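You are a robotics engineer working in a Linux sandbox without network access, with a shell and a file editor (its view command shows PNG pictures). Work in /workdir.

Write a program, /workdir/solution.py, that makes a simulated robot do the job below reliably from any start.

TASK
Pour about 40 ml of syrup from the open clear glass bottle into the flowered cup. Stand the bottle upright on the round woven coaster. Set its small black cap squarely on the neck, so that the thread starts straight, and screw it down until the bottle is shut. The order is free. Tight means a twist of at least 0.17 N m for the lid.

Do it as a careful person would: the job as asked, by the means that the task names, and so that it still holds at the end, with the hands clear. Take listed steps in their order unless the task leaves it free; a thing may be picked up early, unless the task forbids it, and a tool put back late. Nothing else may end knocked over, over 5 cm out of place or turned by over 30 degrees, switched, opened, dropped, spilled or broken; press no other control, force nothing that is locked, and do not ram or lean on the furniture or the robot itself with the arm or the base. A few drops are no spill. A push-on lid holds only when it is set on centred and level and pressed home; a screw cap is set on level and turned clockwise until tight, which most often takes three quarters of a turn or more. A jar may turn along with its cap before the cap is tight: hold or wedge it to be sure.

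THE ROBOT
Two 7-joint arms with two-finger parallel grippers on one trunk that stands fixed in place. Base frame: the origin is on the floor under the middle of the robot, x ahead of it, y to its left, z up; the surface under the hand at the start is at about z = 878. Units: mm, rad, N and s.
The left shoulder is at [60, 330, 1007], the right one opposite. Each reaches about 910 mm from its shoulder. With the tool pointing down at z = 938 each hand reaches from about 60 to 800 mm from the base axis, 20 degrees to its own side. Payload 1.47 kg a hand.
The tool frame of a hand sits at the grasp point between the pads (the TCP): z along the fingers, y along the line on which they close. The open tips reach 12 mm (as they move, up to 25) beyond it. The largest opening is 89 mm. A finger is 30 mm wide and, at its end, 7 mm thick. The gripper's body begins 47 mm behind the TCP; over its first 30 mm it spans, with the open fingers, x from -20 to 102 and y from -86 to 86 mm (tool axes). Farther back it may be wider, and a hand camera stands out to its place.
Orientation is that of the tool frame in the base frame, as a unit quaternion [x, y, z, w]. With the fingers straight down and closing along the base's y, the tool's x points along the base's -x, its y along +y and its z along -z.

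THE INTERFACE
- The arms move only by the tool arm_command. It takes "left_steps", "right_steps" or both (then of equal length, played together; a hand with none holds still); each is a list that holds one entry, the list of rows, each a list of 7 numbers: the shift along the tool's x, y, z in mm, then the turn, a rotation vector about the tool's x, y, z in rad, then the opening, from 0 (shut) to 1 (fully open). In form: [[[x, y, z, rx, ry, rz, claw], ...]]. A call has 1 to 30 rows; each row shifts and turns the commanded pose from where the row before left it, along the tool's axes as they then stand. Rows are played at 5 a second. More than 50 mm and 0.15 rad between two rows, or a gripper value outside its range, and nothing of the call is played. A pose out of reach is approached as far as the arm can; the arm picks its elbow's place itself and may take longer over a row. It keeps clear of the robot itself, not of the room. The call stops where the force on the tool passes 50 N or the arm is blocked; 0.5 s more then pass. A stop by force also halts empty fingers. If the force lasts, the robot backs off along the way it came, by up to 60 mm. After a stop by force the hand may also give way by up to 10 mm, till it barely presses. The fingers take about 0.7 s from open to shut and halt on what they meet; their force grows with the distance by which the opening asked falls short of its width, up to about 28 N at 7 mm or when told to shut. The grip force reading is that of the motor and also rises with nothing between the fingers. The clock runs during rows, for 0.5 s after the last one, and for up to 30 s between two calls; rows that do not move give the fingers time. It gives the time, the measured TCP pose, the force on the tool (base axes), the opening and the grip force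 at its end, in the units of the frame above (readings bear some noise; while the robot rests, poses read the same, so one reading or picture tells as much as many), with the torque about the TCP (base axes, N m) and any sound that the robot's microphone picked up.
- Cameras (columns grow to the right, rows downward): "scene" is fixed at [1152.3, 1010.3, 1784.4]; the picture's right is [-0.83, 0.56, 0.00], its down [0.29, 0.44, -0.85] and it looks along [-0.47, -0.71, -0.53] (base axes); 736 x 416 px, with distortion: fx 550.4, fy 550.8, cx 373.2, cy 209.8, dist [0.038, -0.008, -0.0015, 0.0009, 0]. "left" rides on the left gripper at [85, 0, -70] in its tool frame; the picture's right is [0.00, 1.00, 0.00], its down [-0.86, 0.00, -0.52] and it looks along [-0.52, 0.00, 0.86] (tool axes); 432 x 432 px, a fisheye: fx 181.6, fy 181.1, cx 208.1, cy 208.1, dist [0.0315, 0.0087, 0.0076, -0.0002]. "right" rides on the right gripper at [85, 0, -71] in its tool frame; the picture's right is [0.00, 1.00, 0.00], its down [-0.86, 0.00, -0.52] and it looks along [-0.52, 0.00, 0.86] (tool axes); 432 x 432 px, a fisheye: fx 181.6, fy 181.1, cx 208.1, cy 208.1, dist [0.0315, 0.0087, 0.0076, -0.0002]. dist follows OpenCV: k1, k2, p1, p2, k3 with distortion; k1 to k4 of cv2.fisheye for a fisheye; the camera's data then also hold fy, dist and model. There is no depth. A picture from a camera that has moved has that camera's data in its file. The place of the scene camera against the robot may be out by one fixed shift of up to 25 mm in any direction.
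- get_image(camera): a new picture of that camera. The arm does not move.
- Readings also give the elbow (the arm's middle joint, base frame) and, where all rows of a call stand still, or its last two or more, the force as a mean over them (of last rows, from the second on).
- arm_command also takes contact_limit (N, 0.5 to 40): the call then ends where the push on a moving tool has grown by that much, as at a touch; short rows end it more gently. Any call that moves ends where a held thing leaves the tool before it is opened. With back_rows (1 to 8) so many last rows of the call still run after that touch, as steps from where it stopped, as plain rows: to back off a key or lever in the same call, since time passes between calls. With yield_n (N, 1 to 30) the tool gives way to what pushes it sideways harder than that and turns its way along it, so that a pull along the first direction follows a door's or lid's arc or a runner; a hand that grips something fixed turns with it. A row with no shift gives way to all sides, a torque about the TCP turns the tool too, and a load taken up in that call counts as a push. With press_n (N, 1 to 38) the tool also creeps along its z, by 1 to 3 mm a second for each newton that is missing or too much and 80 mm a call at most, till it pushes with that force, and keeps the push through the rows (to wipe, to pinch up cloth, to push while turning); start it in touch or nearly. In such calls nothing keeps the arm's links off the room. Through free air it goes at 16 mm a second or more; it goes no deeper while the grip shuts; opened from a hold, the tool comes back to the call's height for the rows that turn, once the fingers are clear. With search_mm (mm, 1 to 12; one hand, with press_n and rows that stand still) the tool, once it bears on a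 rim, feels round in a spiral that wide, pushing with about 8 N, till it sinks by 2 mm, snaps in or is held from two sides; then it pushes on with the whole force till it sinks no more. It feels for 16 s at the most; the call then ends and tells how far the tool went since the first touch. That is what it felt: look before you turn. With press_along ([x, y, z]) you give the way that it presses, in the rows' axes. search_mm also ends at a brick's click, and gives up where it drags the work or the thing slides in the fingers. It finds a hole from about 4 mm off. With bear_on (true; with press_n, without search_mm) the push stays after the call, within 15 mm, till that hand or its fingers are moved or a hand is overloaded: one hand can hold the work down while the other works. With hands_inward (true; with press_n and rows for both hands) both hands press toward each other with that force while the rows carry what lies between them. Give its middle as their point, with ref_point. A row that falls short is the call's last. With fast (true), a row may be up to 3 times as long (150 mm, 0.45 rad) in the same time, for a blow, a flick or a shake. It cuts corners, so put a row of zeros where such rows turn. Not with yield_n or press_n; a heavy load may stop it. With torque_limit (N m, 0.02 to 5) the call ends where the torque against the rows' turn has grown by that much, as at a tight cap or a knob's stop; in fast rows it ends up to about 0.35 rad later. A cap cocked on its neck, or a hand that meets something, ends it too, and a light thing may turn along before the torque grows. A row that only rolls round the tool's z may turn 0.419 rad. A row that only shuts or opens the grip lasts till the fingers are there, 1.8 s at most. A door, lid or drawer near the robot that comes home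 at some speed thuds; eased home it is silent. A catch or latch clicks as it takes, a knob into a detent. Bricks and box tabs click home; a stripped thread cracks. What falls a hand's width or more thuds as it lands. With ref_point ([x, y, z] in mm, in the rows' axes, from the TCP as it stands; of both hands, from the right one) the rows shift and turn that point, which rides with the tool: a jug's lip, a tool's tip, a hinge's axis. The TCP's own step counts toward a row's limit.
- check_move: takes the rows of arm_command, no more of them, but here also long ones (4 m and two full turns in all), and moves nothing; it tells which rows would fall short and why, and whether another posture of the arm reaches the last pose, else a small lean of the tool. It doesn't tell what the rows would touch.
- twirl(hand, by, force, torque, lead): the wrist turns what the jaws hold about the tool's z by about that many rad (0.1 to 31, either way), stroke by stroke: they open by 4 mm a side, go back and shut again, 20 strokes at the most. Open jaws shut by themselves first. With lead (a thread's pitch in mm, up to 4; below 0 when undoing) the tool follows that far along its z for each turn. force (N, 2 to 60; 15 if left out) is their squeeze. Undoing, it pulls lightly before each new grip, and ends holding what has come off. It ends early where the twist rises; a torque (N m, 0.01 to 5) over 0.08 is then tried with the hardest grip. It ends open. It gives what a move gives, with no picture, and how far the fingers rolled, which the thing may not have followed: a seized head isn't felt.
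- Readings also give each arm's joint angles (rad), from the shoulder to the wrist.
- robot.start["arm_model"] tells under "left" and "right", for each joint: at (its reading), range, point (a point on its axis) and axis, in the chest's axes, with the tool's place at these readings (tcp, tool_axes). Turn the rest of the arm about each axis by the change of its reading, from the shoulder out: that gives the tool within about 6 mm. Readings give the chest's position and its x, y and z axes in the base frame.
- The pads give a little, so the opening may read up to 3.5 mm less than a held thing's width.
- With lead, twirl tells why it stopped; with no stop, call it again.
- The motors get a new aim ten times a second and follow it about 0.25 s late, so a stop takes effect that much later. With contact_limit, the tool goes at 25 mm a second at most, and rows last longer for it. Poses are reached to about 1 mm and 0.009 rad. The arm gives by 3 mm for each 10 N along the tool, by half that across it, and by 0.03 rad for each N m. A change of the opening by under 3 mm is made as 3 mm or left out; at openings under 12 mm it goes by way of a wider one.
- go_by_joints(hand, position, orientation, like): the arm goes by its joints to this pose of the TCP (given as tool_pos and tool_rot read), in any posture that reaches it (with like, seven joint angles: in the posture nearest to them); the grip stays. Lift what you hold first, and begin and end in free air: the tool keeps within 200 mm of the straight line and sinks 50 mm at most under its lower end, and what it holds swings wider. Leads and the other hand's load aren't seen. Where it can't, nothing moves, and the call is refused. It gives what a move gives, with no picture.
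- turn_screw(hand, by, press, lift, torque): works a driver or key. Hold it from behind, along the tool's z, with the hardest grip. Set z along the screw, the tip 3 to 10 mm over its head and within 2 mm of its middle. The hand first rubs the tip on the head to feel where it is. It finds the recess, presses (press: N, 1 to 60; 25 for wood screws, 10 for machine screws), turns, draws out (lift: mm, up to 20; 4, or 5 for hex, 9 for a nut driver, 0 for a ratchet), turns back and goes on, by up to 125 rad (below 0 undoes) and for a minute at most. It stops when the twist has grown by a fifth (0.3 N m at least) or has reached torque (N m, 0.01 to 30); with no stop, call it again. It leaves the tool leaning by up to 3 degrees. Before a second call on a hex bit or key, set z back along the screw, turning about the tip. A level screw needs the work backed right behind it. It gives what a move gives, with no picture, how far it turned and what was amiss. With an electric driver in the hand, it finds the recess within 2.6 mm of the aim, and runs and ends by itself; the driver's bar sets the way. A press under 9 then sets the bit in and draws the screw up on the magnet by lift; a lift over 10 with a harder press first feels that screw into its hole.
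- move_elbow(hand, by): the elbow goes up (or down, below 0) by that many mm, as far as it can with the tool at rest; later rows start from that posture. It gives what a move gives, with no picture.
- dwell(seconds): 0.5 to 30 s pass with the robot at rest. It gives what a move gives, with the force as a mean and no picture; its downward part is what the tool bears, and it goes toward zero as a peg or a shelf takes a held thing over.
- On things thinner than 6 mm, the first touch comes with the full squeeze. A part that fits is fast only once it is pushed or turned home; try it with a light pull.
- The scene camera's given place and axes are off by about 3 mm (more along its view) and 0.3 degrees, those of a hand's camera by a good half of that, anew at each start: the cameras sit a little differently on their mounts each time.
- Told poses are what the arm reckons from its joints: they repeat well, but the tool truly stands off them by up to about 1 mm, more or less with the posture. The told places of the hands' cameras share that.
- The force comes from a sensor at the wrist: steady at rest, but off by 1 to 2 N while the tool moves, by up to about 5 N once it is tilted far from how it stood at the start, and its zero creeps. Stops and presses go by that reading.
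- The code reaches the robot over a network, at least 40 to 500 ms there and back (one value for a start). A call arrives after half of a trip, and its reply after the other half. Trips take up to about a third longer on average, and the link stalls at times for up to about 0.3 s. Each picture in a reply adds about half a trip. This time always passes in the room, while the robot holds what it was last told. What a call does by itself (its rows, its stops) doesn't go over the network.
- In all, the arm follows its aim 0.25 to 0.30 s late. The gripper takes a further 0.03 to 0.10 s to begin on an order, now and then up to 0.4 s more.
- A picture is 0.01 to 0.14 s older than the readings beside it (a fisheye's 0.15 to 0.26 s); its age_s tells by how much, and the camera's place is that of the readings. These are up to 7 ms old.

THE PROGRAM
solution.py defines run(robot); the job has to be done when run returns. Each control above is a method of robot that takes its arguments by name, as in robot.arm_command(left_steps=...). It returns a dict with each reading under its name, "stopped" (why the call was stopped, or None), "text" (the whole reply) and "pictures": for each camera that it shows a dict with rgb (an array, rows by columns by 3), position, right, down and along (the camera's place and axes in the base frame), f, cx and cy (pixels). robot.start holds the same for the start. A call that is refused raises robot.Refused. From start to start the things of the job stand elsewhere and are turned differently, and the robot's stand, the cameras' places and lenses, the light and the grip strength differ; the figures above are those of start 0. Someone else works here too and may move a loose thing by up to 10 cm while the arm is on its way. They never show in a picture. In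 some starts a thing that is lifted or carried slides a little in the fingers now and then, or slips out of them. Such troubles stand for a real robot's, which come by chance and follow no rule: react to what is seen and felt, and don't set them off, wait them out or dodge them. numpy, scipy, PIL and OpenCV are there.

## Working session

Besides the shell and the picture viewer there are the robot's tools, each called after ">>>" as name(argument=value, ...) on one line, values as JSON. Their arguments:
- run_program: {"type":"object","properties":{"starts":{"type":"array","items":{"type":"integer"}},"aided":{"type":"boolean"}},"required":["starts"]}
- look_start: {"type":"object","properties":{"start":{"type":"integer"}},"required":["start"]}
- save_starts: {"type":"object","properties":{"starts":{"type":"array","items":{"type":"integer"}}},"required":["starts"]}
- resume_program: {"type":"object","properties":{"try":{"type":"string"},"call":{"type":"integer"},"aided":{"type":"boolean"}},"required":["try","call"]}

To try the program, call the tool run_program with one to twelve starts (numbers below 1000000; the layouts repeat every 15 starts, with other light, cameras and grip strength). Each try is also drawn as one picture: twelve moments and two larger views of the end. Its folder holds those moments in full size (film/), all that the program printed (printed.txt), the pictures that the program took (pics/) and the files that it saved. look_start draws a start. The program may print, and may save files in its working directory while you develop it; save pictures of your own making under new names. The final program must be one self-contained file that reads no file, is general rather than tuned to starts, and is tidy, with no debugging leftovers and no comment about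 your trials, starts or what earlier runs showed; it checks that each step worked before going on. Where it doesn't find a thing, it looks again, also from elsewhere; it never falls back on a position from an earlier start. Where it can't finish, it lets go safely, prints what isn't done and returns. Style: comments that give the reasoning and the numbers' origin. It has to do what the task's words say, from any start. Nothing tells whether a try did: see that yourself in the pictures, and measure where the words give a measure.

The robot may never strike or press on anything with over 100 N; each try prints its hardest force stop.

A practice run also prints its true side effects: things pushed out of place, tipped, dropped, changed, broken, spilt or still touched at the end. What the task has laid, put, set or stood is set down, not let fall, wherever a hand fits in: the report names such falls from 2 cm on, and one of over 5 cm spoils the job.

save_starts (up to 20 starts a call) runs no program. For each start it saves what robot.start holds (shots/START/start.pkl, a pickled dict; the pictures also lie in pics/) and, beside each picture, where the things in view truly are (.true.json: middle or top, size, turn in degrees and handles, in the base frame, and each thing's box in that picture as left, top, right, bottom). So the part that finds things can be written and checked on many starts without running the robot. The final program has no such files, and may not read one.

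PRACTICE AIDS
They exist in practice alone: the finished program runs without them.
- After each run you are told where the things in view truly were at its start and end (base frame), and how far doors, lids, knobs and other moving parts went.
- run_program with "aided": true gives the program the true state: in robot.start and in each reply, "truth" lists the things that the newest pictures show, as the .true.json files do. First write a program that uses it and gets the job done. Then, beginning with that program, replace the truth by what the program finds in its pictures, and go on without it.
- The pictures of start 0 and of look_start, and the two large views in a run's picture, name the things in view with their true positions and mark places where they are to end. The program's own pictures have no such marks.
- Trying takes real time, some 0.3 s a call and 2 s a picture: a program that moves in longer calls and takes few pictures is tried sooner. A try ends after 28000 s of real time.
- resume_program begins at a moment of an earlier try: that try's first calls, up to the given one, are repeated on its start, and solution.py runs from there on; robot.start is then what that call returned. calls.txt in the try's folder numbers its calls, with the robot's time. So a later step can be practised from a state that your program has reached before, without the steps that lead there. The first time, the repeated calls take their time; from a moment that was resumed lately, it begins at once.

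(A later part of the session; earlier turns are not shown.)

```bash
cd /workdir && ls -la . src dev && cat dev/build.sh && cat src/00_head.py src/10_arm.py src/20_body.py
```

```text
.:
total 100
drwxr-xr-x  9 agent agent  4096 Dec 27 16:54 .
drwxr-xr-x 22 root  root   4096 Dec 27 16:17 ..
drwxr-xr-x  2 agent agent  4096 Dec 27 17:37 __pycache__
drwxr-xr-x  2 agent agent  4096 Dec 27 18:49 dev
drwxr-xr-x  2 agent agent  4096 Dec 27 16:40 pics
drwxr-xr-x 20 agent agent  4096 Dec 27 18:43 runs
drwxr-xr-x 22 agent agent  4096 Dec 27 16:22 shots
-rw-r--r--  1 agent agent 65035 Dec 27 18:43 solution.py
drwxr-xr-x  2 agent agent  4096 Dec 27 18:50 src
drwxr-xr-x  3 agent agent  4096 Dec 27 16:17 start0

dev:
total 144
drwxr-xr-x 2 agent agent 4096 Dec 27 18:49 .
drwxr-xr-x 9 agent agent 4096 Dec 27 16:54 ..
-rw-r--r-- 1 agent agent  304 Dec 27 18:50 aid1.py
-rw-r--r-- 1 agent agent 7885 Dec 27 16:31 base.py
-rwxr-xr-x 1 agent agent  141 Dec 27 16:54 build.sh
-rw-r--r-- 1 agent agent 1522 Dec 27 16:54 d1.py
-rw-r--r-- 1 agent agent  736 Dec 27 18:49 data.py
-rw-r--r-- 1 agent agent 1560 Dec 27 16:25 e1.py
-rw-r--r-- 1 agent agent 1354 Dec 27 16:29 e2.py
-rw-r--r-- 1 agent agent 2047 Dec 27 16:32 e3.py
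-rw-r--r-- 1 agent agent 2226 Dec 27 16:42 e4.py
-rw-r--r-- 1 agent agent 1049 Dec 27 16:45 e5.py
-rw-r--r-- 1 agent agent 1061 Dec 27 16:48 e6.py
-rw-r--r-- 1 agent agent  162 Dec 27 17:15 ed.py
-rwxr-xr-x 1 agent agent  265 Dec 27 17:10 f2.sh
-rw-r--r-- 1 agent agent 4895 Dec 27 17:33 fake.py
-rw-r--r-- 1 agent agent 1695 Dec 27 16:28 geo.py
-rw-r--r-- 1 agent agent 4723 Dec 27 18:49 lib.py
-rw-r--r-- 1 agent agent 1859 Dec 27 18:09 logger.py
-rwxr-xr-x 1 agent agent   60 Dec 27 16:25 mk.sh
-rw-r--r-- 1 agent agent  989 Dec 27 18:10 resume.py
-rw-r--r-- 1 agent agent  971 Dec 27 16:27 sheet.py
-rw-r--r-- 1 agent agent 1029 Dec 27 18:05 slides.py
-rw-r--r-- 1 agent agent  534 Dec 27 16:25 t1.py
-rw-r--r-- 1 agent agent  968 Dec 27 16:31 t2.py
-rw-r--r-- 1 agent agent 1137 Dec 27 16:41 t3.py
-rw-r--r-- 1 agent agent 1202 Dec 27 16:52 t4.py
-rw-r--r-- 1 agent agent  498 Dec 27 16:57 t5.py
-rw-r--r-- 1 agent agent  925 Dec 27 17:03 t6.py
-rw-r--r-- 1 agent agent  350 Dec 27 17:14 t7.py
-rw-r--r-- 1 agent agent  403 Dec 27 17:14 t8.py
-rw-r--r-- 1 agent agent  819 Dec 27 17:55 tr.py
-rw-r--r-- 1 agent agent 1087 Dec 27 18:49 v1.py

src:
total 88
drwxr-xr-x 2 agent agent  4096 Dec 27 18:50 .
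drwxr-xr-x 9 agent agent  4096 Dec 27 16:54 ..
-rw-r--r-- 1 agent agent  5795 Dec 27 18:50 00_head.py
-rw-r--r-- 1 agent agent  8747 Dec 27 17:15 10_arm.py
-rw-r--r-- 1 agent agent 10850 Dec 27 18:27 20_body.py
-rw-r--r-- 1 agent agent  3786 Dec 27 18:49 30_view.py
-rw-r--r-- 1 agent agent  1847 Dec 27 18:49 40_find.py
-rw-r--r-- 1 agent agent  4972 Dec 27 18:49 42_looks.py
-rw-r--r-- 1 agent agent  1917 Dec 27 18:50 45_level.py
-rw-r--r-- 1 agent agent  3404 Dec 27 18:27 50_ways.py
-rw-r--r-- 1 agent agent 24410 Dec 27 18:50 60_job.py
#!/bin/bash
# usage: build.sh [extra files]   -> solution.py
cd /workdir; cat src/*.py "$@" > solution.py; python3 -m py_compile solution.py
"""Pour 40 ml of syrup into the cup, screw the cap on, stand the bottle on the coaster.

The left hand holds the bottle from the side with its camera underneath, where it
reads the syrup level through the glass. The right hand watches the cup and works
the cap from above. Every route is first rehearsed on a model of the arm, and every
thing is looked at again from close by just before it is used.

Units are mm, rad, N and s, in the robot's base frame, unless a name says otherwise.
"""
from collections import namedtuple
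from itertools import product

import cv2
import numpy as np
from scipy import ndimage
from scipy.optimize import minimize
from scipy.spatial.distance import cdist
from scipy.spatial.transform import Rotation

rad = np.radians
UP = np.array([0.0, 0.0, 1.0])
HANDS = ("left", "right")
OTHER = {"left": "right", "right": "left"}
SIDE = {"left": 1.0, "right": -1.0}  # sign of y on a hand's own side

# ---- The things (sizes of the parts, heights from the foot) ----
TABLE = 880.0  # nominal top; whatever is set down or picked low is guided by touch
BOTTLE_A, BOTTLE_B, BOTTLE_H = 37.5, 26.0, 183.0  # half axes of the oval body, height
SYRUP_A, SYRUP_B, SYRUP_FLOOR = 36.3, 24.8, 3.0  # the same inside the glass, and its floor
ML_PER_MM = np.pi * SYRUP_A * SYRUP_B / 1000
NECK_R = 13.0
RING_R, RING_H = 16.0, 160.0  # the black collar, the only part of the neck that shows well
CUP_R, CUP_H, HANDLE_REACH = 35.0, 68.0, 76.0
CAP_R, CAP_H = 18.0, 22.0
COASTER_R, COASTER_H = 46.0, 6.0
TRAY_R, TRAY_SETBACK = 150.0, 800.0  # the condiment tray, mid-table and this far from the near edge
OVERLAP = 16.0  # of cap and neck when the cap rests on the thread
PITCH = 3.0  # of that thread

# ---- The job ----
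AMOUNT = 40.0  # ml
TIGHT = 0.24  # N m: the 0.17 asked for, and a margin for the wrist sensor's error
DRY_TILT = 75.0  # degrees: nothing runs out yet
RUN_TIME = 4.0  # s in which the syrup ebbs at one tilt
# On its broad side the bottle keeps back what lies behind its shoulder: nothing at
# this tilt, and so many ml more for each degree less.
EMPTY_TILT, ML_PER_DEGREE = 103.5, 9.0
HOVER = 30.0  # of the cap over the bottle's mouth on its way there

# ---- The hand ----
FULL_OPENING = 89.0
LENS = np.array([85.0, 0.0, -70.0])  # the hand camera in the tool frame
LENS_TILT = rad(31)  # between its view and the fingers
TIP = 23.0  # how far the tips reach beyond the TCP when about 36 mm apart

# ---- How the bottle is held ----
# At 75 mm the pads are on the straight part of the body (it tapers from 100 mm on)
# and near its centre of mass. Pitched by 30 degrees and 6 mm short of the axis, the
# camera clears the table by 20 mm and the gripper's body the shoulder by 8 mm.
GRIP_H, GRIP_SHORT, GRIP_PITCH = 75.0, 6.0, rad(30)
BACK_OFF = 100.0  # along the fingers: their tips are then 40 mm clear of the bottle
CARRY_H = 45.0  # low, so that a slip does little harm, yet with room to sag in the grip
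MAX_SAG = 9.0  # the lip then still has 20 mm to the cup's wall
POUR_OFFSET = 150.0  # from the cup to the upright bottle: the fingers' linkage clears the handle
TIP_GAP = 3.5  # between the finger tips and the table when they shut on the cap
SAFE_Z = 1220.0  # joint moves sink 50 mm and the camera hangs 105 mm: still over the bottle


class Setback(Exception):
    """A step did not work out; the caller looks again and retries."""


class GiveUp(Exception):
    """The job cannot be finished."""


# ======================================================================= geometry

def heading(azimuth):
    return np.array([np.cos(azimuth), np.sin(azimuth), 0.0])


def azimuth_of(v):
    return float(np.arctan2(v[1], v[0]))


def wrap(angle, period=2 * np.pi):
    return (angle + period / 2) % period - period / 2


def at(place, z):
    """The point at height z over a place."""
    return np.array([place[0], place[1], z], float)


def apart(a, b):
    """Distance in plan."""
    return float(np.hypot(a[0] - b[0], a[1] - b[1]))


def turn(vector):
    return Rotation.from_rotvec(vector).as_matrix()


def turn_between(R0, R1):
    """Rotation vector from R0 to R1, in the axes of R0."""
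    return Rotation.from_matrix(R0.T @ R1).as_rotvec()


def tool_axes(azimuth, pitch):
    """Fingers along `azimuth`, `pitch` below level, closing level, camera underneath."""
    z = heading(azimuth) * np.cos(pitch) - UP * np.sin(pitch)
    y = heading(azimuth + np.pi / 2)
    return np.column_stack([np.cross(y, z), y, z])


def view_pose(target, azimuth, elevation, distance):
    """Tool pose that shows `target` from `elevation`, clear of the fingers.

    They cover the picture from 10 degrees off its middle, so the target is put 8
    degrees to the other side."""
    lens = target - distance * tool_axes(azimuth, elevation)[:, 2]
    R = tool_axes(azimuth, elevation + LENS_TILT - rad(8))
    return lens - R @ LENS, R


def side_grip(foot, azimuth):
    """Tool pose that holds an upright bottle whose foot is at `foot`."""
    return foot + GRIP_H * UP - GRIP_SHORT * heading(azimuth), tool_axes(azimuth, GRIP_PITCH)


# The held bottle in the tool frame: its foot, and its axes (x ahead, z up its axis).
HELD_AXES = tool_axes(0.0, GRIP_PITCH).T
HELD_FOOT = HELD_AXES @ np.array([GRIP_SHORT, 0.0, -GRIP_H])


def in_steps(start, poses, step, angle):
    """The poses, with enough in between that none is more than a step from the last."""
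    (p0, R0), out = start, []
    for p1, R1, *rest in poses:
        w = turn_between(R0, R1)
        n = max(1, int(np.ceil(max(np.linalg.norm(p1 - p0) / step, np.linalg.norm(w) / angle))))
        shares = np.arange(1, n + 1) / n
        for share, R in zip(shares, R0 @ turn(shares[:, None] * w)):
            out.append((p0 + (p1 - p0) * share, R, *rest))
        p0, R0 = p1, R1
    return out


# ===================================================================== arm model

# Balls (x, y, z, radius) in the tool frame that cover the hand, after the gripper's data.
FINGER_BALLS = [(0, s * 47, 2, 16) for s in (-1, 1)]
HAND_BALLS = np.array(
    FINGER_BALLS
    + [(0, s * 52, -30, 17) for s in (-1, 1)] + [(0, s * 72, -55, 14) for s in (-1, 1)]  # linkage
    + [(3, s * 28, -82, 34) for s in (-1, 1)] + [(3, 0, -125, 52), (-35, 0, -100, 27)]  # body
    + [(92, 0, -82, 21), (60, 0, -105, 14)]  # camera and stalk
    + [(0, 0, -175, 50), (0, 0, -240, 55)], float)  # wrist
LINK_RADII = np.array([65.0, 60.0, 65.0, 70.0, 75.0, 65.0])  # wrist joint to upper arm
BALL_RADII = np.concatenate([HAND_BALLS[:, 3], LINK_RADII])
BOTTLE_BALLS = np.array([(*(HELD_FOOT + HELD_AXES[:, 2] * h), r)
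                         for h, r in ((18, 42), (60, 38), (100, 38), (135, 27), (168, 18))])

# Starting guesses that lead to each kind of posture: three places of the elbow,
# and the wrist bent either way to either side.
POSTURE_SEEDS = np.array([
    (j1, 0.2, j3, 1.7, s * j5, j6, s * j7)
    for j1, j3 in ((0.9, -0.6), (0.3, 0.0), (-0.3, 0.6)) for s in (-1, 1)
    for j5, j6, j7 in ((0.7, -0.6, 2.5), (1.9, -0.8, 1.2), (1.2, 0.6, 1.8), (2.4, 0.4, 0.6),
                       (0.1, 1.4, 2.2), (0.1, 1.4, 0.7))])


class Arm:
    """Kinematics of one arm, for many postures at once (arrays of n by 7 angles)."""

    def __init__(self, model, chest, chest_axes):
        self.zero = np.array(model["at"])
        self.low, self.high = np.array(model["range"]).T
        self.points = np.array(model["point"]) @ chest_axes + chest
        axes = np.array(model["axis"]) @ chest_axes
        self.axes = axes / np.linalg.norm(axes, axis=1, keepdims=True)
        self.tcp = np.array(model["tcp"]) @ chest_axes + chest
        self.tool = Rotation.from_matrix((np.array(model["tool_axes"]) @ chest_axes).T).as_matrix()
        self.cross = np.array([np.cross(np.eye(3), a) for a in self.axes])
        self.shoulder = self.points[1]

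    def forward(self, Q):
        """TCP, tool axes, and a point and the direction of each joint's axis."""
        change = (Q - self.zero)[..., None, None]
        turns = np.eye(3) + np.sin(change) * self.cross + (1 - np.cos(change)) * (self.cross @ self.cross)
        R, shift = np.tile(np.eye(3), (len(Q), 1, 1)), np.zeros((len(Q), 3))
        points, axes = np.zeros((2, len(Q), 7, 3))
        for j in range(7):
            points[:, j], axes[:, j] = R @ self.points[j] + shift, R @ self.axes[j]
            R = R @ turns[:, j]
            shift = points[:, j] - R @ self.points[j]
        return R @ self.tcp + shift, R @ self.tool, points, axes

    def solve(self, p, R, Q, rounds, margin):
        """Move Q by least joint motion to the poses, as the robot does. Gives Q, reached."""
        low, high, scale = self.low + margin, self.high - margin, 300.0  # mm that weigh as 1 rad
        for done in range(rounds + 1):
            tcp, tool, points, axes = self.forward(Q)
            twist = Rotation.from_matrix(R @ tool.transpose(0, 2, 1)).as_rotvec()
            error = np.hstack([(p - tcp) / scale, twist])
            reached = np.linalg.norm(error, axis=1) < 4e-3
            if done == rounds or reached.all():
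                return Q, reached
            J = np.concatenate([np.cross(axes, tcp[:, None] - points) / scale, axes], axis=2)
            for _ in range(2):  # the second pass leaves out joints that push against their end
                normal = J.transpose(0, 2, 1) @ J + 1e-3 * np.eye(6)
                step = (J @ np.linalg.solve(normal, error[..., None]))[..., 0]
                J = J * ~((Q <= low) & (step < 0) | (Q >= high) & (step > 0))[..., None]
            step /= np.maximum(1.0, 2 * np.abs(step).max(axis=1, keepdims=True))
            Q = np.clip(Q + step, low, high)

    def postures(self, p, R):
        """Distinct elbow-up postures that reach a pose."""
        Q, good = self.solve(p, R, POSTURE_SEEDS, 40, 0.15)
        good &= (self.forward(Q)[2][:, 3, 2] > self.shoulder[2] + 100) & (np.abs(Q[:, [0, 2]]).max(axis=1) < 2)
        distinct = []
        for q in Q[good]:
            if all(np.abs(q - known).max() > 0.7 for known in distinct):
                distinct.append(q)
        return distinct

    def balls(self, Q):
        """Centres of the balls that cover hand and arm; also the TCP and tool axes."""
        tcp, tool, points, _ = self.forward(Q)
        elbow, wrist = points[:, 3], points[:, 5]
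        links = [wrist + (elbow - wrist) * s for s in (0, 0.3, 0.55, 0.8, 1)] + [(elbow + self.shoulder) / 2]
        hand = tcp[:, None] + HAND_BALLS[:, :3] @ tool.transpose(0, 2, 1)
        return np.concatenate([hand, np.stack(links, axis=1)], axis=1), tcp, tool


# ====================================================================== planning

# A route is a list of (position, axes, mode) with a cost and whatever describes it.
# The mode tells how the bottle counts on the way to that pose.
FREE, CLOSE, LOADED = range(3)  # an obstacle; about to be gripped; riding in the hand
Route = namedtuple("Route", "poses cost about")
Plan = namedtuple("Plan", "cost hand route posture")  # posture None: start as the arm stands
Post = namedtuple("Post", "place radius top")  # an upright cylinder to keep off
MAST = Post(np.array([60.0, 0.0]), 45, 3000)  # between the robot's shoulders
OUTLINES = {  # radius and height of the posts that stand for a thing
    "bottle": ((BOTTLE_A, 120), (25, BOTTLE_H + 10)),
    "cup": ((CUP_R + 6, CUP_H + 2), (HANDLE_REACH, CUP_H - 6)),  # the handle may point anywhere
    "cap": ((CAP_R + 4, CAP_H),),
    "tray": ((TRAY_R, 310),)}  # with its tall condiments


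def gap_to_posts(centres, radii, posts):
    """Smallest gap between each set of balls and the posts."""
    gap = np.full(len(centres), np.inf)
    for post in posts:
        aside = np.linalg.norm(centres[..., :2] - post.place[:2], axis=-1) - post.radius
        above = centres[..., 2] - post.top
        gap = np.minimum(gap, (np.hypot(np.maximum(aside, 0), np.maximum(above, 0)) - radii).min(axis=1))
    return gap


class Room:
    """What one arm has to keep clear of."""

    def __init__(self, things, bottle, robot_posts, other_arm):
        self.things, self.bottle, self.robot_posts, self.other_arm = things, bottle, robot_posts, other_arm

    def gap(self, arm, Q, modes):
        centres, tcp, tool = arm.balls(Q)
        # Tips and linkage go near the table only on purpose, so they are left out of that.
        over_table = (centres[..., 2] - BALL_RADII - TABLE)[:, 4:].min(axis=1)
        between = cdist(centres.reshape(-1, 3), self.other_arm[:, :3]) - self.other_arm[:, 3]
        gap = np.min([over_table + 10, gap_to_posts(centres, BALL_RADII, self.things),
                      gap_to_posts(centres[:, :-3], BALL_RADII[:-3], self.robot_posts),
                      (between.min(axis=1).reshape(len(Q), -1) - BALL_RADII).min(axis=1)], axis=0)
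        gap = np.where(modes == FREE, np.minimum(gap, gap_to_posts(centres, BALL_RADII, self.bottle)), gap)
        load = tcp[:, None] + BOTTLE_BALLS[:, :3] @ tool.transpose(0, 2, 1)
        return np.where(modes == LOADED, np.minimum(gap, gap_to_posts(load, BOTTLE_BALLS[:, 3], self.things)), gap)


def rehearse(arm, room, tracks, Q):
    """Follow each track of poses from its posture; gives a cost, infinite where it fails.

    The robot's own solver differs a little from this one, so routes that come near a
    joint's end, full stretch or an obstacle, or that whip a joint round, cost more."""
    n = len(tracks)
    Q, lengths = np.array(Q), np.array([len(track) for track in tracks])
    margin, gap, bend, whip = np.full(n, 0.5), np.full(n, 25.0), np.full(n, 30.0), np.zeros(n)
    alive = np.ones(n, bool)
    for t in range(lengths.max()):
        live = np.flatnonzero(alive & (lengths > t))
        if not len(live):
            break
        p, R, modes = (np.array(part) for part in zip(*(tracks[i][t] for i in live)))
        q, reached = arm.solve(p, R, Q[live], 6, 0.02)
        whip[live] = np.maximum(whip[live], np.abs(q - Q[live]).max(axis=1))
        Q[live] = q
        margin[live] = np.minimum(margin[live], np.minimum(q - arm.low, arm.high - q).min(axis=1))
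        gap[live] = np.minimum(gap[live], room.gap(arm, q, modes))
        stretch = np.linalg.norm(arm.forward(q)[2][:, 5] - arm.shoulder, axis=1)
        bend[live] = np.minimum(bend[live], 648.0 - stretch)  # upper arm and forearm in line
        alive[live] = reached & (gap[live] > 2) & (bend[live] > 3) & (whip[live] < 1.0)
    cost = 3 * (1 - margin / 0.5) ** 2 + 3 * (1 - gap / 25) ** 2 + 2 * (1 - bend / 30) ** 2 + 2 * whip
    return np.where(alive, cost, np.inf)



# ======================================================================== motion

class Body:
    """The robot with its latest readings, and moves that are planned and checked."""

    def __init__(self, robot):
        self.robot, self.now = robot, robot.start
        chest, axes = np.array(self.now["chest position"]), np.array(self.now["chest axes"])
        self.arms = {h: Arm(robot.start["arm_model"][h], chest, axes) for h in HANDS}
        self.claw = {h: 1.0 for h in HANDS}
        self.places = {}  # name -> where the thing was last seen standing
        self.carrier = None  # the hand that has lifted the bottle

    # ---- readings

    def call(self, control, **arguments):
        reply = getattr(self.robot, control)(**arguments)
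        if "left_tool_pos" in reply:
            self.now = reply
        return reply

    def pose(self, hand):
        return np.array(self.now[hand + "_tool_pos"]), Rotation.from_quat(self.now[hand + "_tool_rot"]).as_matrix()

    def azimuth(self, hand):
        """Where the fingers point in plan (for a hand that closes level)."""
        return azimuth_of(self.pose(hand)[1][:, 1]) - np.pi / 2

    def joints(self, hand):
        return np.array(self.now[hand + "_joint angles"])

    def width(self, hand):
        return self.now[hand + "_grip_width"]

    def picture(self, hand):
        """A new picture. It is up to 0.26 s old and the arm lags, so let the arm settle."""
        self.call("dwell", seconds=0.5)
        picture = self.call("get_image", camera=hand)["pictures"][hand]
        return View(picture, self.pose(hand), self.width(hand), self.balls(OTHER[hand]))

    # ---- planning

    def balls(self, hand, ahead=()):
        """Balls (x, y, z, radius) that cover an arm and its load, now and along the poses ahead."""
        arm, Q = self.arms[hand], [self.joints(hand)[None]]
        for p, R, *_ in in_steps(self.pose(hand), ahead, 50.0, 0.3):
            Q.append(arm.solve(p, R, Q[-1], 8, 0.02)[0])
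        centres, tcp, tool = arm.balls(np.vstack(Q))
        balls = np.dstack([centres, np.tile(BALL_RADII, (len(Q), 1))])
        if self.carrier == hand or ahead:
            load = tcp[:, None] + BOTTLE_BALLS[:, :3] @ tool.transpose(0, 2, 1)
            balls = np.hstack([balls, np.dstack([load, np.tile(BOTTLE_BALLS[:, 3], (len(Q), 1))])])
        return balls.reshape(-1, 4)

    def posts(self, *names):
        return [Post(self.places[name], radius, self.places[name][2] + height)
                for name in names if name in self.places for radius, height in OUTLINES[name]]

    def plans(self, hand, routes, any_posture, ignore=(), others_way=()):
        """The workable ways to follow one of the routes, cheapest first.

        With `any_posture` a route begins with a joint move to its first pose, which
        must be high up; otherwise it begins where the tool is. The things named in
        `ignore` are no obstacles; the other hand needs room for the poses `others_way`."""
        arm, q_now = self.arms[hand], self.joints(hand)
        options, tracks, known = [], [], {}
        for route in routes:
            if any_posture:
                first = route.poses[0]
                key = tuple(np.round(np.append(first[0], first[1]), 3))
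                if key not in known:
                    known[key] = arm.postures(*first[:2])
                postures = known[key]
            else:
                first, postures = self.pose(hand), [None]
            if postures:
                options += [(route, q) for q in postures]
                tracks += [in_steps(first[:2], route.poses, 35.0, 0.16)] * len(postures)
        if not options:
            return []
        robot_posts = [Post(a.shoulder, 65, a.shoulder[2] + 60) for a in self.arms.values()] + [MAST]
        room = Room(self.posts(*({"cup", "cap", "tray"} - set(ignore))), self.posts(*({"bottle"} - set(ignore))),
                    robot_posts, self.balls(OTHER[hand], others_way))
        starts = np.array([q_now if q is None else q for _, q in options])
        costs = rehearse(arm, room, tracks, starts) + 0.1 * np.abs(starts - q_now).max(axis=1)
        plans = [Plan(cost + route.cost, hand, route, q) for cost, (route, q) in zip(costs, options) if cost < np.inf]
        return sorted(plans, key=lambda plan: plan.cost)

    def shortlist(self, hand, routes, count, ignore=()):
        """What the cheapest routes that work in some posture are about, each once."""
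        chosen = {}
        for plan in self.plans(hand, routes, True, ignore):
            chosen.setdefault(id(plan.route.about), plan.route.about)
        return list(chosen.values())[:count]

    def in_reach(self, hand, poses):
        """Ask the robot whether it can follow the poses from where it is."""
        rows = self.rows(hand, poses, 1000.0, 1.6)[:30]
        return "fall short" not in self.call("check_move", **{hand + "_steps": [rows]})["text"]

    def begin(self, plans):
        """Take up the cheapest plan that the robot also finds in reach; gives its route."""
        for plan in sorted(plans, key=lambda plan: plan.cost)[:8]:
            if plan.posture is not None and not self.swing(plan.hand, *plan.route.poses[0][:2], plan.posture):
                continue
            if self.in_reach(plan.hand, plan.route.poses):
                return plan.route
            if plan.posture is not None:  # the arm has moved, so plans from where it stood are void
                return self.begin([p for p in plans if p.posture is not None and p.cost > plan.cost])
        raise Setback("no clear way for the arm")

    # ---- moves

    def rows(self, hand, poses, step, angle):
        p0, R0 = self.pose(hand)
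        rows = []
        for p, R, *_ in in_steps((p0, R0), poses, step, angle):
            rows.append([*map(float, R0.T @ (p - p0)), *map(float, turn_between(R0, R)), self.claw[hand]])
            p0, R0 = p, R
        return rows

    def still(self, hand, n):
        return [[0.0] * 6 + [self.claw[hand]]] * n

    def play(self, hand, rows, **options):
        """Play rows, 30 a call. Gives why they were stopped, or None."""
        for first in range(0, len(rows), 30):
            stopped = self.call("arm_command", **{hand + "_steps": [rows[first:first + 30]]}, **options)["stopped"]
            if stopped and "left the tool" in stopped:
                raise Setback(f"what the {hand} hand held slipped out")
            if stopped:
                return stopped
        return None

    def move(self, hand, poses, step=40.0, angle=0.13, within=3.0):
        """Follow the poses, at `step` and `angle` a row, and check the arrival.

        Rows start from the arm's aim, which after a touch lies a few mm off where it
        stands; a miss of more than `within` is therefore made up for once."""
        for way, allowed in ((poses, within), (poses[-1:], 6.0)):
            stopped = self.play(hand, self.rows(hand, way, step, angle))
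            p, R = self.pose(hand)
            miss = max(np.linalg.norm(p - poses[-1][0]), 100 * np.linalg.norm(turn_between(R, poses[-1][1])))
            if stopped or miss > 15:
                break
            if miss < allowed:
                return
        raise Setback(f"the {hand} hand did not arrive ({stopped or 'out of reach'})")

    def shift(self, hand, by, step=20.0):
        p, R = self.pose(hand)
        self.move(hand, [(p + by, R)], step)

    def lower(self, hand, depth, force, step=2.0):
        """Creep down until something pushes back. Tells whether it did."""
        p, R = self.pose(hand)
        return bool(self.play(hand, self.rows(hand, [(p - depth * UP, R)], step, 0.05), contact_limit=force))

    def grip(self, hand, opening):
        """Open or shut the fingers to `opening` mm; gives the width they stop at."""
        self.claw[hand] = float(np.clip(opening / FULL_OPENING, 0, 1))
        self.play(hand, self.still(hand, 1))
        return self.width(hand)

    def rise(self, hand):
        """Lift an empty hand to where joint moves are safe, drawing in if it is stretched."""
        p, R = self.pose(hand)
        if p[2] > SAFE_Z - 30:
            return
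        inward = -heading(azimuth_of(p - self.arms[hand].shoulder))
        routes = [Route([(at(p + inward * d, SAFE_Z), R, FREE)], abs(d) / 100, None) for d in (0, 60, 120, 200, -60)]
        plans = self.plans(hand, routes, False)
        self.play(hand, self.rows(hand, (plans[0].route if plans else routes[1]).poses, 40.0, 0.13))

    def swing(self, hand, p, R, posture):
        """Joint move of an empty hand to a high pose. Tells whether it got there."""
        self.rise(hand)
        try:
            self.call("go_by_joints", hand=hand, position=p.tolist(),
                      orientation=Rotation.from_matrix(R).as_quat().tolist(), like=posture.tolist())
        except self.robot.Refused:
            return False
        return np.linalg.norm(self.pose(hand)[0] - p) < 10

    def go_to_one_of(self, hand, options, others_way=()):
        """Bring an empty hand to the best of the options (position, axes, cost)."""
        direct = [Route([(p, R, FREE)], cost, None) for p, R, cost in options]
        from_above = [Route([(at(p, max(p[2], SAFE_Z)), R, FREE), (p, R, FREE)], cost + 0.7, None)
                      for p, R, cost in options]
        route = self.begin(self.plans(hand, direct, False, others_way=others_way)
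                           + self.plans(hand, from_above, True, others_way=others_way))
        self.move(hand, route.poses[-1:])

    def take_vantage(self, hand, target, distance, azimuth, others_way=()):
        """Point the camera at `target`: steeply and along `azimuth`, as far as the sight is clear."""
        balls = self.balls(OTHER[hand], others_way)
        posts = [post for post in self.posts("bottle", "cup") if apart(post.place, target) > 20]
        options = []
        for elevation, aside, farther in product((62, 50, 38, 27), (0, 25, -25, 50, -50, 80, -80), (1, 1.3, 1.7)):
            p, R = view_pose(target, azimuth + rad(aside), rad(elevation), distance * farther)
            sight = np.linspace(p + R @ LENS, target, 12)
            gap = min((cdist(sight[:-1], balls[:, :3]) - balls[:, 3]).min(), gap_to_posts(sight[None], 0, posts)[0])
            cost = (62 - elevation) / 15 + abs(aside) / 40 + 4 * (farther - 1) + np.clip(25 - gap, 0, 40) / 6
            options.append((p, R, cost))
        self.go_to_one_of(hand, options, others_way)

    def park(self, hand):
        """Put an empty hand out of the other's way, high on its own side."""
        side, p = SIDE[hand], self.pose(hand)[0]
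        if side * p[1] < 380 or p[0] > 420 or p[2] < SAFE_Z - 30:
            spot = np.array([380.0, side * 400, SAFE_Z + 30])
            self.go_to_one_of(hand, [(spot, tool_axes(-side * rad(a), rad(75)), 0.0) for a in (20, 50, 80)])
```

```bash
cd /workdir && cat src/30_view.py src/40_find.py src/42_looks.py src/45_level.py
```

```text
# ====================================================================== pictures

class View:
    """A picture of a hand's fisheye camera, with what the robot itself hides left out."""

    def __init__(self, picture, tool_pose, opening, balls):
        self.lens = np.array(picture["position"], float)
        self.axes = np.array([picture["right"], picture["down"], picture["along"]], np.float32)
        self.focal = np.array([picture["f"], picture["fy"]])
        self.middle = np.array([picture["cx"], picture["cy"]])
        self.dist = np.array(picture["dist"], np.float32)
        self.tool_pose = tool_pose
        self.raw = picture["rgb"].astype(np.float32)
        self.rgb = np.where(self.hidden(opening, balls)[..., None], np.float32(np.nan), self.raw)

    def image_radius(self, angle):
        """The fisheye's law: distance from the middle, in focal lengths."""
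        return angle * (1 + angle ** 2 * np.polyval(self.dist[::-1], angle ** 2))

    def hidden(self, opening, balls):
        rows, columns = np.indices(self.raw.shape[:2])
        flat = (np.dstack([columns, rows]) - self.middle) / self.focal
        radius = np.linalg.norm(flat, axis=2) + 1e-9
        angles = np.linspace(0, 1.5, 200)
        angle = np.interp(radius, self.image_radius(angles), angles)
        rays = np.dstack([flat * (np.sin(angle) / radius)[..., None], np.cos(angle)]) @ self.axes
        hidden = radius > 1.17  # the edge of the image circle
        # The own hand: follow each ray to the near and the far face of the fingers.
        own = rays @ self.tool_pose[1]
        tip = np.interp(opening, (50, FULL_OPENING), (TIP, 12)) + 2  # they draw back as they open
        for face in (16.0, 8.0, 0.0, -8.0, -16.0):
            reach = (LENS[0] - face) / np.maximum(-own[..., 0], 1e-3)
            aside, ahead = np.abs(own[..., 1] * reach) - opening / 2, LENS[2] + own[..., 2] * reach
            finger = (aside > -3) & (aside < 13 + 0.7 * np.maximum(-ahead, 0)) & (ahead < tip)
            hidden |= finger | (ahead < -33)
        for *centre, r in balls:
            to_ball = centre - self.lens
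            hidden |= rays @ to_ball > np.sqrt(max(to_ball @ to_ball - r * r, 0))
        return hidden

    def sample(self, points, masked=True):
        """Colours at an array of points; NaN where they cannot be seen."""
        local = (points.reshape(-1, points.shape[-2], 3) - self.lens).astype(np.float32) @ self.axes.T
        off = np.hypot(local[..., 0], local[..., 1]) + 1e-6
        scale = self.image_radius(np.minimum(np.arctan2(off, local[..., 2]), 1.5)) / off
        pixels = (self.middle + self.focal * local[..., :2] * scale[..., None]).astype(np.float32)
        colours = cv2.remap(self.rgb if masked else self.raw, pixels, None, cv2.INTER_LINEAR, borderValue=(np.nan,) * 3)
        return colours.reshape(points.shape)

    def tints(self, points):
        return tints(self.sample(points))

    def pixel_size(self, points):
        """The mm that a pixel covers at the points."""
        return np.linalg.norm(points - self.lens, axis=-1, keepdims=True) / self.focal[0]


def tints(rgb):
    """Logarithmic brightness, redness and blueness.

    Exposure and colour cast drop out of their differences. The 12 grey levels keep the
    grain of dark pixels small."""
    r, g, b = np.moveaxis(np.log(rgb + 12), -1, 0)
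    return np.array([(r + g + b) / 3, r - g, b - g])


def grid(x_range, y_range, step, z):
    """Points of a level plane, indexed by x and y."""
    x, y = np.meshgrid(np.arange(*x_range, step), np.arange(*y_range, step), indexing="ij")
    return np.dstack([x, y, np.full(x.shape, float(z))])


def patch(centre, half, step, z):
    return grid((centre[0] - half, centre[0] + half), (centre[1] - half, centre[1] + half), step, z)


# ================================================================ finding things

class Table(namedtuple("Table", "near right left")):
    """The edges of the table top, which is square to the robot."""

    @property
    def tray(self):
        return np.array([self.near + TRAY_SETBACK, (self.right + self.left) / 2, TABLE])

    def margin(self, points):
        """How far the points lie inside the edges and off the tray."""
        x, y = points[..., 0], points[..., 1]
        off_tray = np.hypot(x - self.tray[0], y - self.tray[1]) - TRAY_R
        return np.min([x - self.near, y - self.right, self.left - y, off_tray], axis=0)


def find_table(views):
    """The plain top ends at a rim of dark red wood; the floor and the chairs are red too."""
    points = grid((220, 900), (-640, 640), 4, TABLE)
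    x, y = points[:, 0, 0], points[0, :, 1]
    plain, seen = np.zeros((2, *points.shape[:2]))
    for view in views:
        rgb = view.sample(points)
        middle = rgb[x > 420][:, np.abs(y) < 120].reshape(-1, 3)
        middle = middle[np.isfinite(middle[:, 0])]
        if len(middle) > 500:
            bright, red, _ = tints(rgb) - tints(np.median(middle, axis=0))[:, None, None]
            plain += (bright > -0.5) & (red < 0.13)
            seen += np.isfinite(bright)

    def stretch(share, values, inside):
        runs, _ = ndimage.label(share > 0.5)
        run = runs[np.searchsorted(values, inside)]
        return values[runs == run][[0, -1]] if run else None

    across = stretch(plain[x > 380].sum(axis=0) / (seen[x > 380].sum(axis=0) + 1), y, 0)
    if across is None or across[1] - across[0] < 400:
        return None
    on = (y > across[0]) & (y < across[1])
    along = stretch(plain[:, on].sum(axis=1) / (seen[:, on].sum(axis=1) + 1), x, 480)
    return None if along is None else Table(along[0], *across)


# Each thing is found by trying places and grading how well the picture has the edges
# and colours that the thing would show there. Places are arrays of n by 3, grades run
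# from about 0 to 1, and the contrasts that count as full are those of dim pictures.

def graded(contrast, full):
    """Mean grade of each row of probes. Up to a third of them may be hidden without loss."""
    grades = np.clip(contrast / full, -0.4, 1)
    return np.nansum(grades, axis=-1) / np.maximum(np.isfinite(grades).sum(axis=-1), 0.67 * grades.shape[-1])


def spokes(angles):
    return np.stack([np.cos(angles), np.sin(angles), np.zeros_like(angles)], axis=-1)


ROUND = spokes(rad(np.arange(0, 360, 15)))


def oval(a, b, yaw, height):
    return ROUND * [a, b, 0] @ turn(UP * yaw).T + height * UP


def facing(view, places, spread, count):
    """Level directions from each place, fanned out round the one to the camera."""
    to_lens = view.lens - places
    return spokes(np.arctan2(to_lens[:, 1:2], to_lens[:, :1]) + np.linspace(-spread, spread, count))


def across_outline(view, places, shape, slack, angles=np.arange(0, 360, 20)):
    """Tints inside and outside the outline of a convex shape (its corners, from its place).

    The angles say where on the outline: 0 is its foot, 180 its top."""
    middle = shape.mean(axis=0)
    ray = places + middle - view.lens
    distance = np.linalg.norm(ray, axis=1, keepdims=True)
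    ray = ray / distance
    right = np.cross(ray, UP + 1e-6)
    right /= np.linalg.norm(right, axis=1, keepdims=True)
    outward = np.sin(rad(angles))[:, None] * right[:, None] + np.cos(rad(angles))[:, None] * np.cross(ray, right)[:, None]
    seen_at = (outward @ (shape - middle).T) / (distance + ray @ (shape - middle).T)[:, None]
    corners = places[:, None] + shape[np.argmax(seen_at, axis=2)]
    # Points between the corners cover the straight sides.
    points = np.hstack([corners, (corners[:, 1:] + corners[:, :-1]) / 2])
    step = np.hstack([outward, (outward[:, 1:] + outward[:, :-1]) / 2]) * (slack + 1.3 * view.pixel_size(points))
    return view.tints(points - step), view.tints(points + step)


def cap_shape(axis=UP):
    """The cap on the table, with its axis upright or level."""
    across = np.cross(axis, [0.1, 0.2, 1.0] if axis[2] < 0.5 else [1.0, 0, 0])
    rim = CAP_R * Rotation.from_rotvec(rad(np.arange(0, 360, 10))[:, None] * axis).apply(across / np.linalg.norm(across))
    shape = np.vstack([rim + axis * CAP_H / 2, rim - axis * CAP_H / 2])
    return shape - shape[:, 2].min() * UP


def grade_cap(view, places, slack, axis=UP):
    """Black all round against the table."""
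    inside, outside = across_outline(view, places, cap_shape(axis), slack)
    return graded(outside[0] - inside[0] - np.maximum(inside[1] - outside[1], 0), 0.7)


def grade_coaster(view, places, slack):
    """A red ring of 35 mm radius on straw yellow."""
    straw, ring, table = (view.tints(places[:, None] + COASTER_H * UP + r * ROUND) for r in (24, 35, 52))
    return (graded(ring[1] - straw[1], 0.3) + graded(ring[1] - table[1], 0.35) + graded(table[2] - straw[2], 0.15)) / 3


def cup_wall(view, places, height):
    """Tints along the near side of the cup at a height; it tapers to 28 mm at the foot."""
    radius = 28 + (CUP_R - 28) * height / CUP_H
    return view.tints(places[:, None] + height * UP + radius * facing(view, places, rad(70), 15))


def cup_features(view, places, slack):
    rim = places[:, None] + CUP_H * UP
    gap = slack + 1.3 * view.pixel_size(rim)
    edge, hollow = (view.tints(rim + r * ROUND) for r in (CUP_R - 1.5, CUP_R - 3 - 2 * gap))
    foot, flowers, band, line, top = (cup_wall(view, places, h) for h in (15, 36, 50, 59, 66))
    inside, outside = across_outline(view, places, np.vstack([oval(28, 28, 0, 0), oval(CUP_R, CUP_R, 0, CUP_H)]), slack)
    return np.array([graded(edge[0] - hollow[0], 0.3),
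                     3 * graded(np.maximum(flowers[1] - np.maximum(foot[1], band[1]), 0), 0.2),
                     graded(line[1] - (band[1] + top[1]) / 2, 0.06),
                     graded(inside[0] - outside[0], 0.25), graded(inside[2] - outside[2], 0.06)])


def grade_cup(view, places, slack):
    return np.array([0.4, 0.2, 0.1, 0.2, 0.1]) @ np.minimum(cup_features(view, places, slack), 1)


def grade_collar(view, places, slack, masked=True):
    """A thin black ring, darker than both sides."""
    middle = places[:, None] + RING_H * UP
    gap = 2 + slack + 1.3 * view.pixel_size(middle)
    ring, within, without = (tints(view.sample(middle + (RING_R + more) * ROUND, masked))[0] for more in (0, -gap, gap))
    return graded(np.minimum(within, without) - ring, 0.5)


def grade_body(view, places, slack, yaw, depth=30):
    syrup = np.vstack([oval(SYRUP_A, SYRUP_B, yaw, SYRUP_FLOOR), oval(SYRUP_A, SYRUP_B, yaw, SYRUP_FLOOR + depth)])
    inside, outside = across_outline(view, places, syrup, slack, np.arange(-100, 101, 12.5))
    return graded(outside[0] - inside[0], 0.6)


def syrup_edge(view, values, points):
    """The value at which rows of points first pass from dark syrup to light table.

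    Glare farther on can make a larger step, so the first clear one counts. The middle
    of its slope places it to a fraction of a pixel."""
    profile = np.maximum.accumulate(np.nan_to_num(view.sample(points).mean(axis=(1, 2))))
    slope = ndimage.gaussian_filter1d(profile, 3, order=1)
    ratio = slope / (profile + 12)
    peaks = (ratio == ndimage.maximum_filter1d(ratio, 17)) & (ratio >= 0.6 * ratio.max())
    slope *= np.abs(values - values[np.argmax(peaks)]) < 3.5
    return np.average(values, weights=np.maximum(slope - slope.max() / 2, 1e-9))


def oval_ends(ahead):
    """Rows of points along the near and the far end of the syrup's oval, from the bottle's axis."""
    across = np.linspace(-10, 10, 21)[:, None]
    line, bulge = across * np.cross(UP, ahead), SYRUP_A * np.sqrt(1 - (across / SYRUP_B) ** 2) * ahead
    return line - bulge, line + bulge


def read_level(view, foot, yaw):
    """The ml in a standing bottle that is seen end on and from a little above.

    The syrup's near bottom edge tells how far away it is, its far top edge how deep."""
    ahead = heading(yaw) * np.sign(heading(yaw) @ (foot - view.lens))
    near, far = oval_ends(ahead)
    nearer, depths = np.arange(-10, 10, 0.25), np.arange(5, 65, 0.25)
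    floor = foot + SYRUP_FLOOR * UP
    floor = floor - syrup_edge(view, nearer, floor + near - nearer[:, None, None] * ahead) * ahead
    return ML_PER_MM * syrup_edge(view, depths, floor + far + depths[:, None, None] * UP)


def read_sag(view):
    """How far the upright bottle has slid down in the hand whose camera this is."""
    p, R = view.tool_pose
    near, _ = oval_ends(R @ HELD_AXES[:, 0])
    sags = np.arange(-10, 60, 0.25)
    return syrup_edge(view, sags, p + R @ HELD_FOOT + near + (SYRUP_FLOOR - sags[:, None, None]) * UP)
```

```bash
cd /workdir && cat src/50_ways.py
```

```text
# ========================================================== ways with the bottle

# Where the bottle is to be brought, and the poses that must be possible from there.
Goal = namedtuple("Goal", "foot azimuth then cost side", defaults=(0,))


def held(foot, azimuth, height):
    """The hand with the upright bottle `height` over the table."""
    return (*side_grip(at(foot, TABLE + height), azimuth), LOADED)


def approach(foot, azimuth):
    """From high up to the grip, by way of two poses from which to look at the bottle.

    The first, 200 mm back, clears a bottle that was moved by 10 cm. The second is just
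    short of it and pitched more, so that the camera sees the syrup against the table."""
    p, R = side_grip(foot, azimuth)
    far, near = p - 200 * R[:, 2], p - 60 * R[:, 2] + 10 * UP
    steep = tool_axes(azimuth, rad(45))
    return [(at(far, SAFE_Z), steep, FREE), (far, steep, FREE), (near, steep, CLOSE), (p, R, CLOSE)]


def retreat(foot, azimuth):
    p, R = side_grip(foot, azimuth)
    back = p - BACK_OFF * R[:, 2]
    return [(p, R, LOADED), (back, R, CLOSE), (back + 120 * UP, R, CLOSE)]


def carries(shoulder, foot, azimuth, to_foot, to_azimuth):
    """Ways (poses, cost) for the upright bottle: low and straight, round the cup, or over it."""
    slant = (wrap(azimuth - azimuth_of(foot - shoulder)) + wrap(to_azimuth - azimuth_of(to_foot - shoulder))) / 2
    across = heading(azimuth_of(to_foot - foot) + np.pi / 2)
    for height, detour, cost in ((CARRY_H, 0, 0.0), (CARRY_H, 130, 0.6), (CARRY_H, -130, 0.6),
                                 (65, 0, 0.8),  # the camera passes over the cup
                                 (110, 0, 2.0)):  # the bottle does too
        middle = (foot + to_foot) / 2 + detour * across
        yield [held(foot, azimuth, height), held(middle, azimuth_of(middle - shoulder) + slant, height),
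               held(to_foot, to_azimuth, height)], cost + apart(foot, to_foot) / 1000


def pour_pose(cup, azimuth, side, tilt):
    """The bottle rolled sideways by `tilt` degrees toward the cup.

    The lip comes to 5 mm short of the cup's middle, as the stream arcs forward, and to
    27 mm over the rim. The gripper is 86 mm wide each way, so it rolls over high up,
    clear of the cup wherever that is, and only then comes down beside it."""
    toward = heading(azimuth + side * np.pi / 2)
    R = turn(np.cross(UP, toward) * rad(tilt)) @ tool_axes(azimuth, GRIP_PITCH)
    lip = R @ (HELD_FOOT + HELD_AXES @ [0, side * NECK_R, BOTTLE_H])
    aside = np.interp(tilt, (0, 45, 70), (POUR_OFFSET, POUR_OFFSET - 5, lip @ toward - 2))
    height = np.interp(tilt, (0, 45, DRY_TILT, 88), (CARRY_H + GRIP_H, 160, 160, 122))
    place = cup - aside * toward - GRIP_SHORT * heading(azimuth)
    return at(place, TABLE + max(height, CUP_H + 27 - lip[2])), R, LOADED


def pour_path(cup, goal, start, end):
    return [pour_pose(cup, goal.azimuth, goal.side, tilt)
            for tilt in np.linspace(start, end, 2 + int(abs(end - start) // 15))]


def cap_grip(azimuth, pitch):
    """Tool axes for gripping the cap, and the middle of its rim as seen from the TCP.

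    The cap's axis passes 7 mm behind the ends of the fingers, whose lowest corner
    (they are 30 mm wide) stays TIP_GAP over the table."""
    R = tool_axes(azimuth, pitch)
    return R, (TIP - 7) * R[:, 2] - (TIP_GAP + 7 * np.sin(pitch) + 15 * abs(np.cos(pitch))) * UP
```

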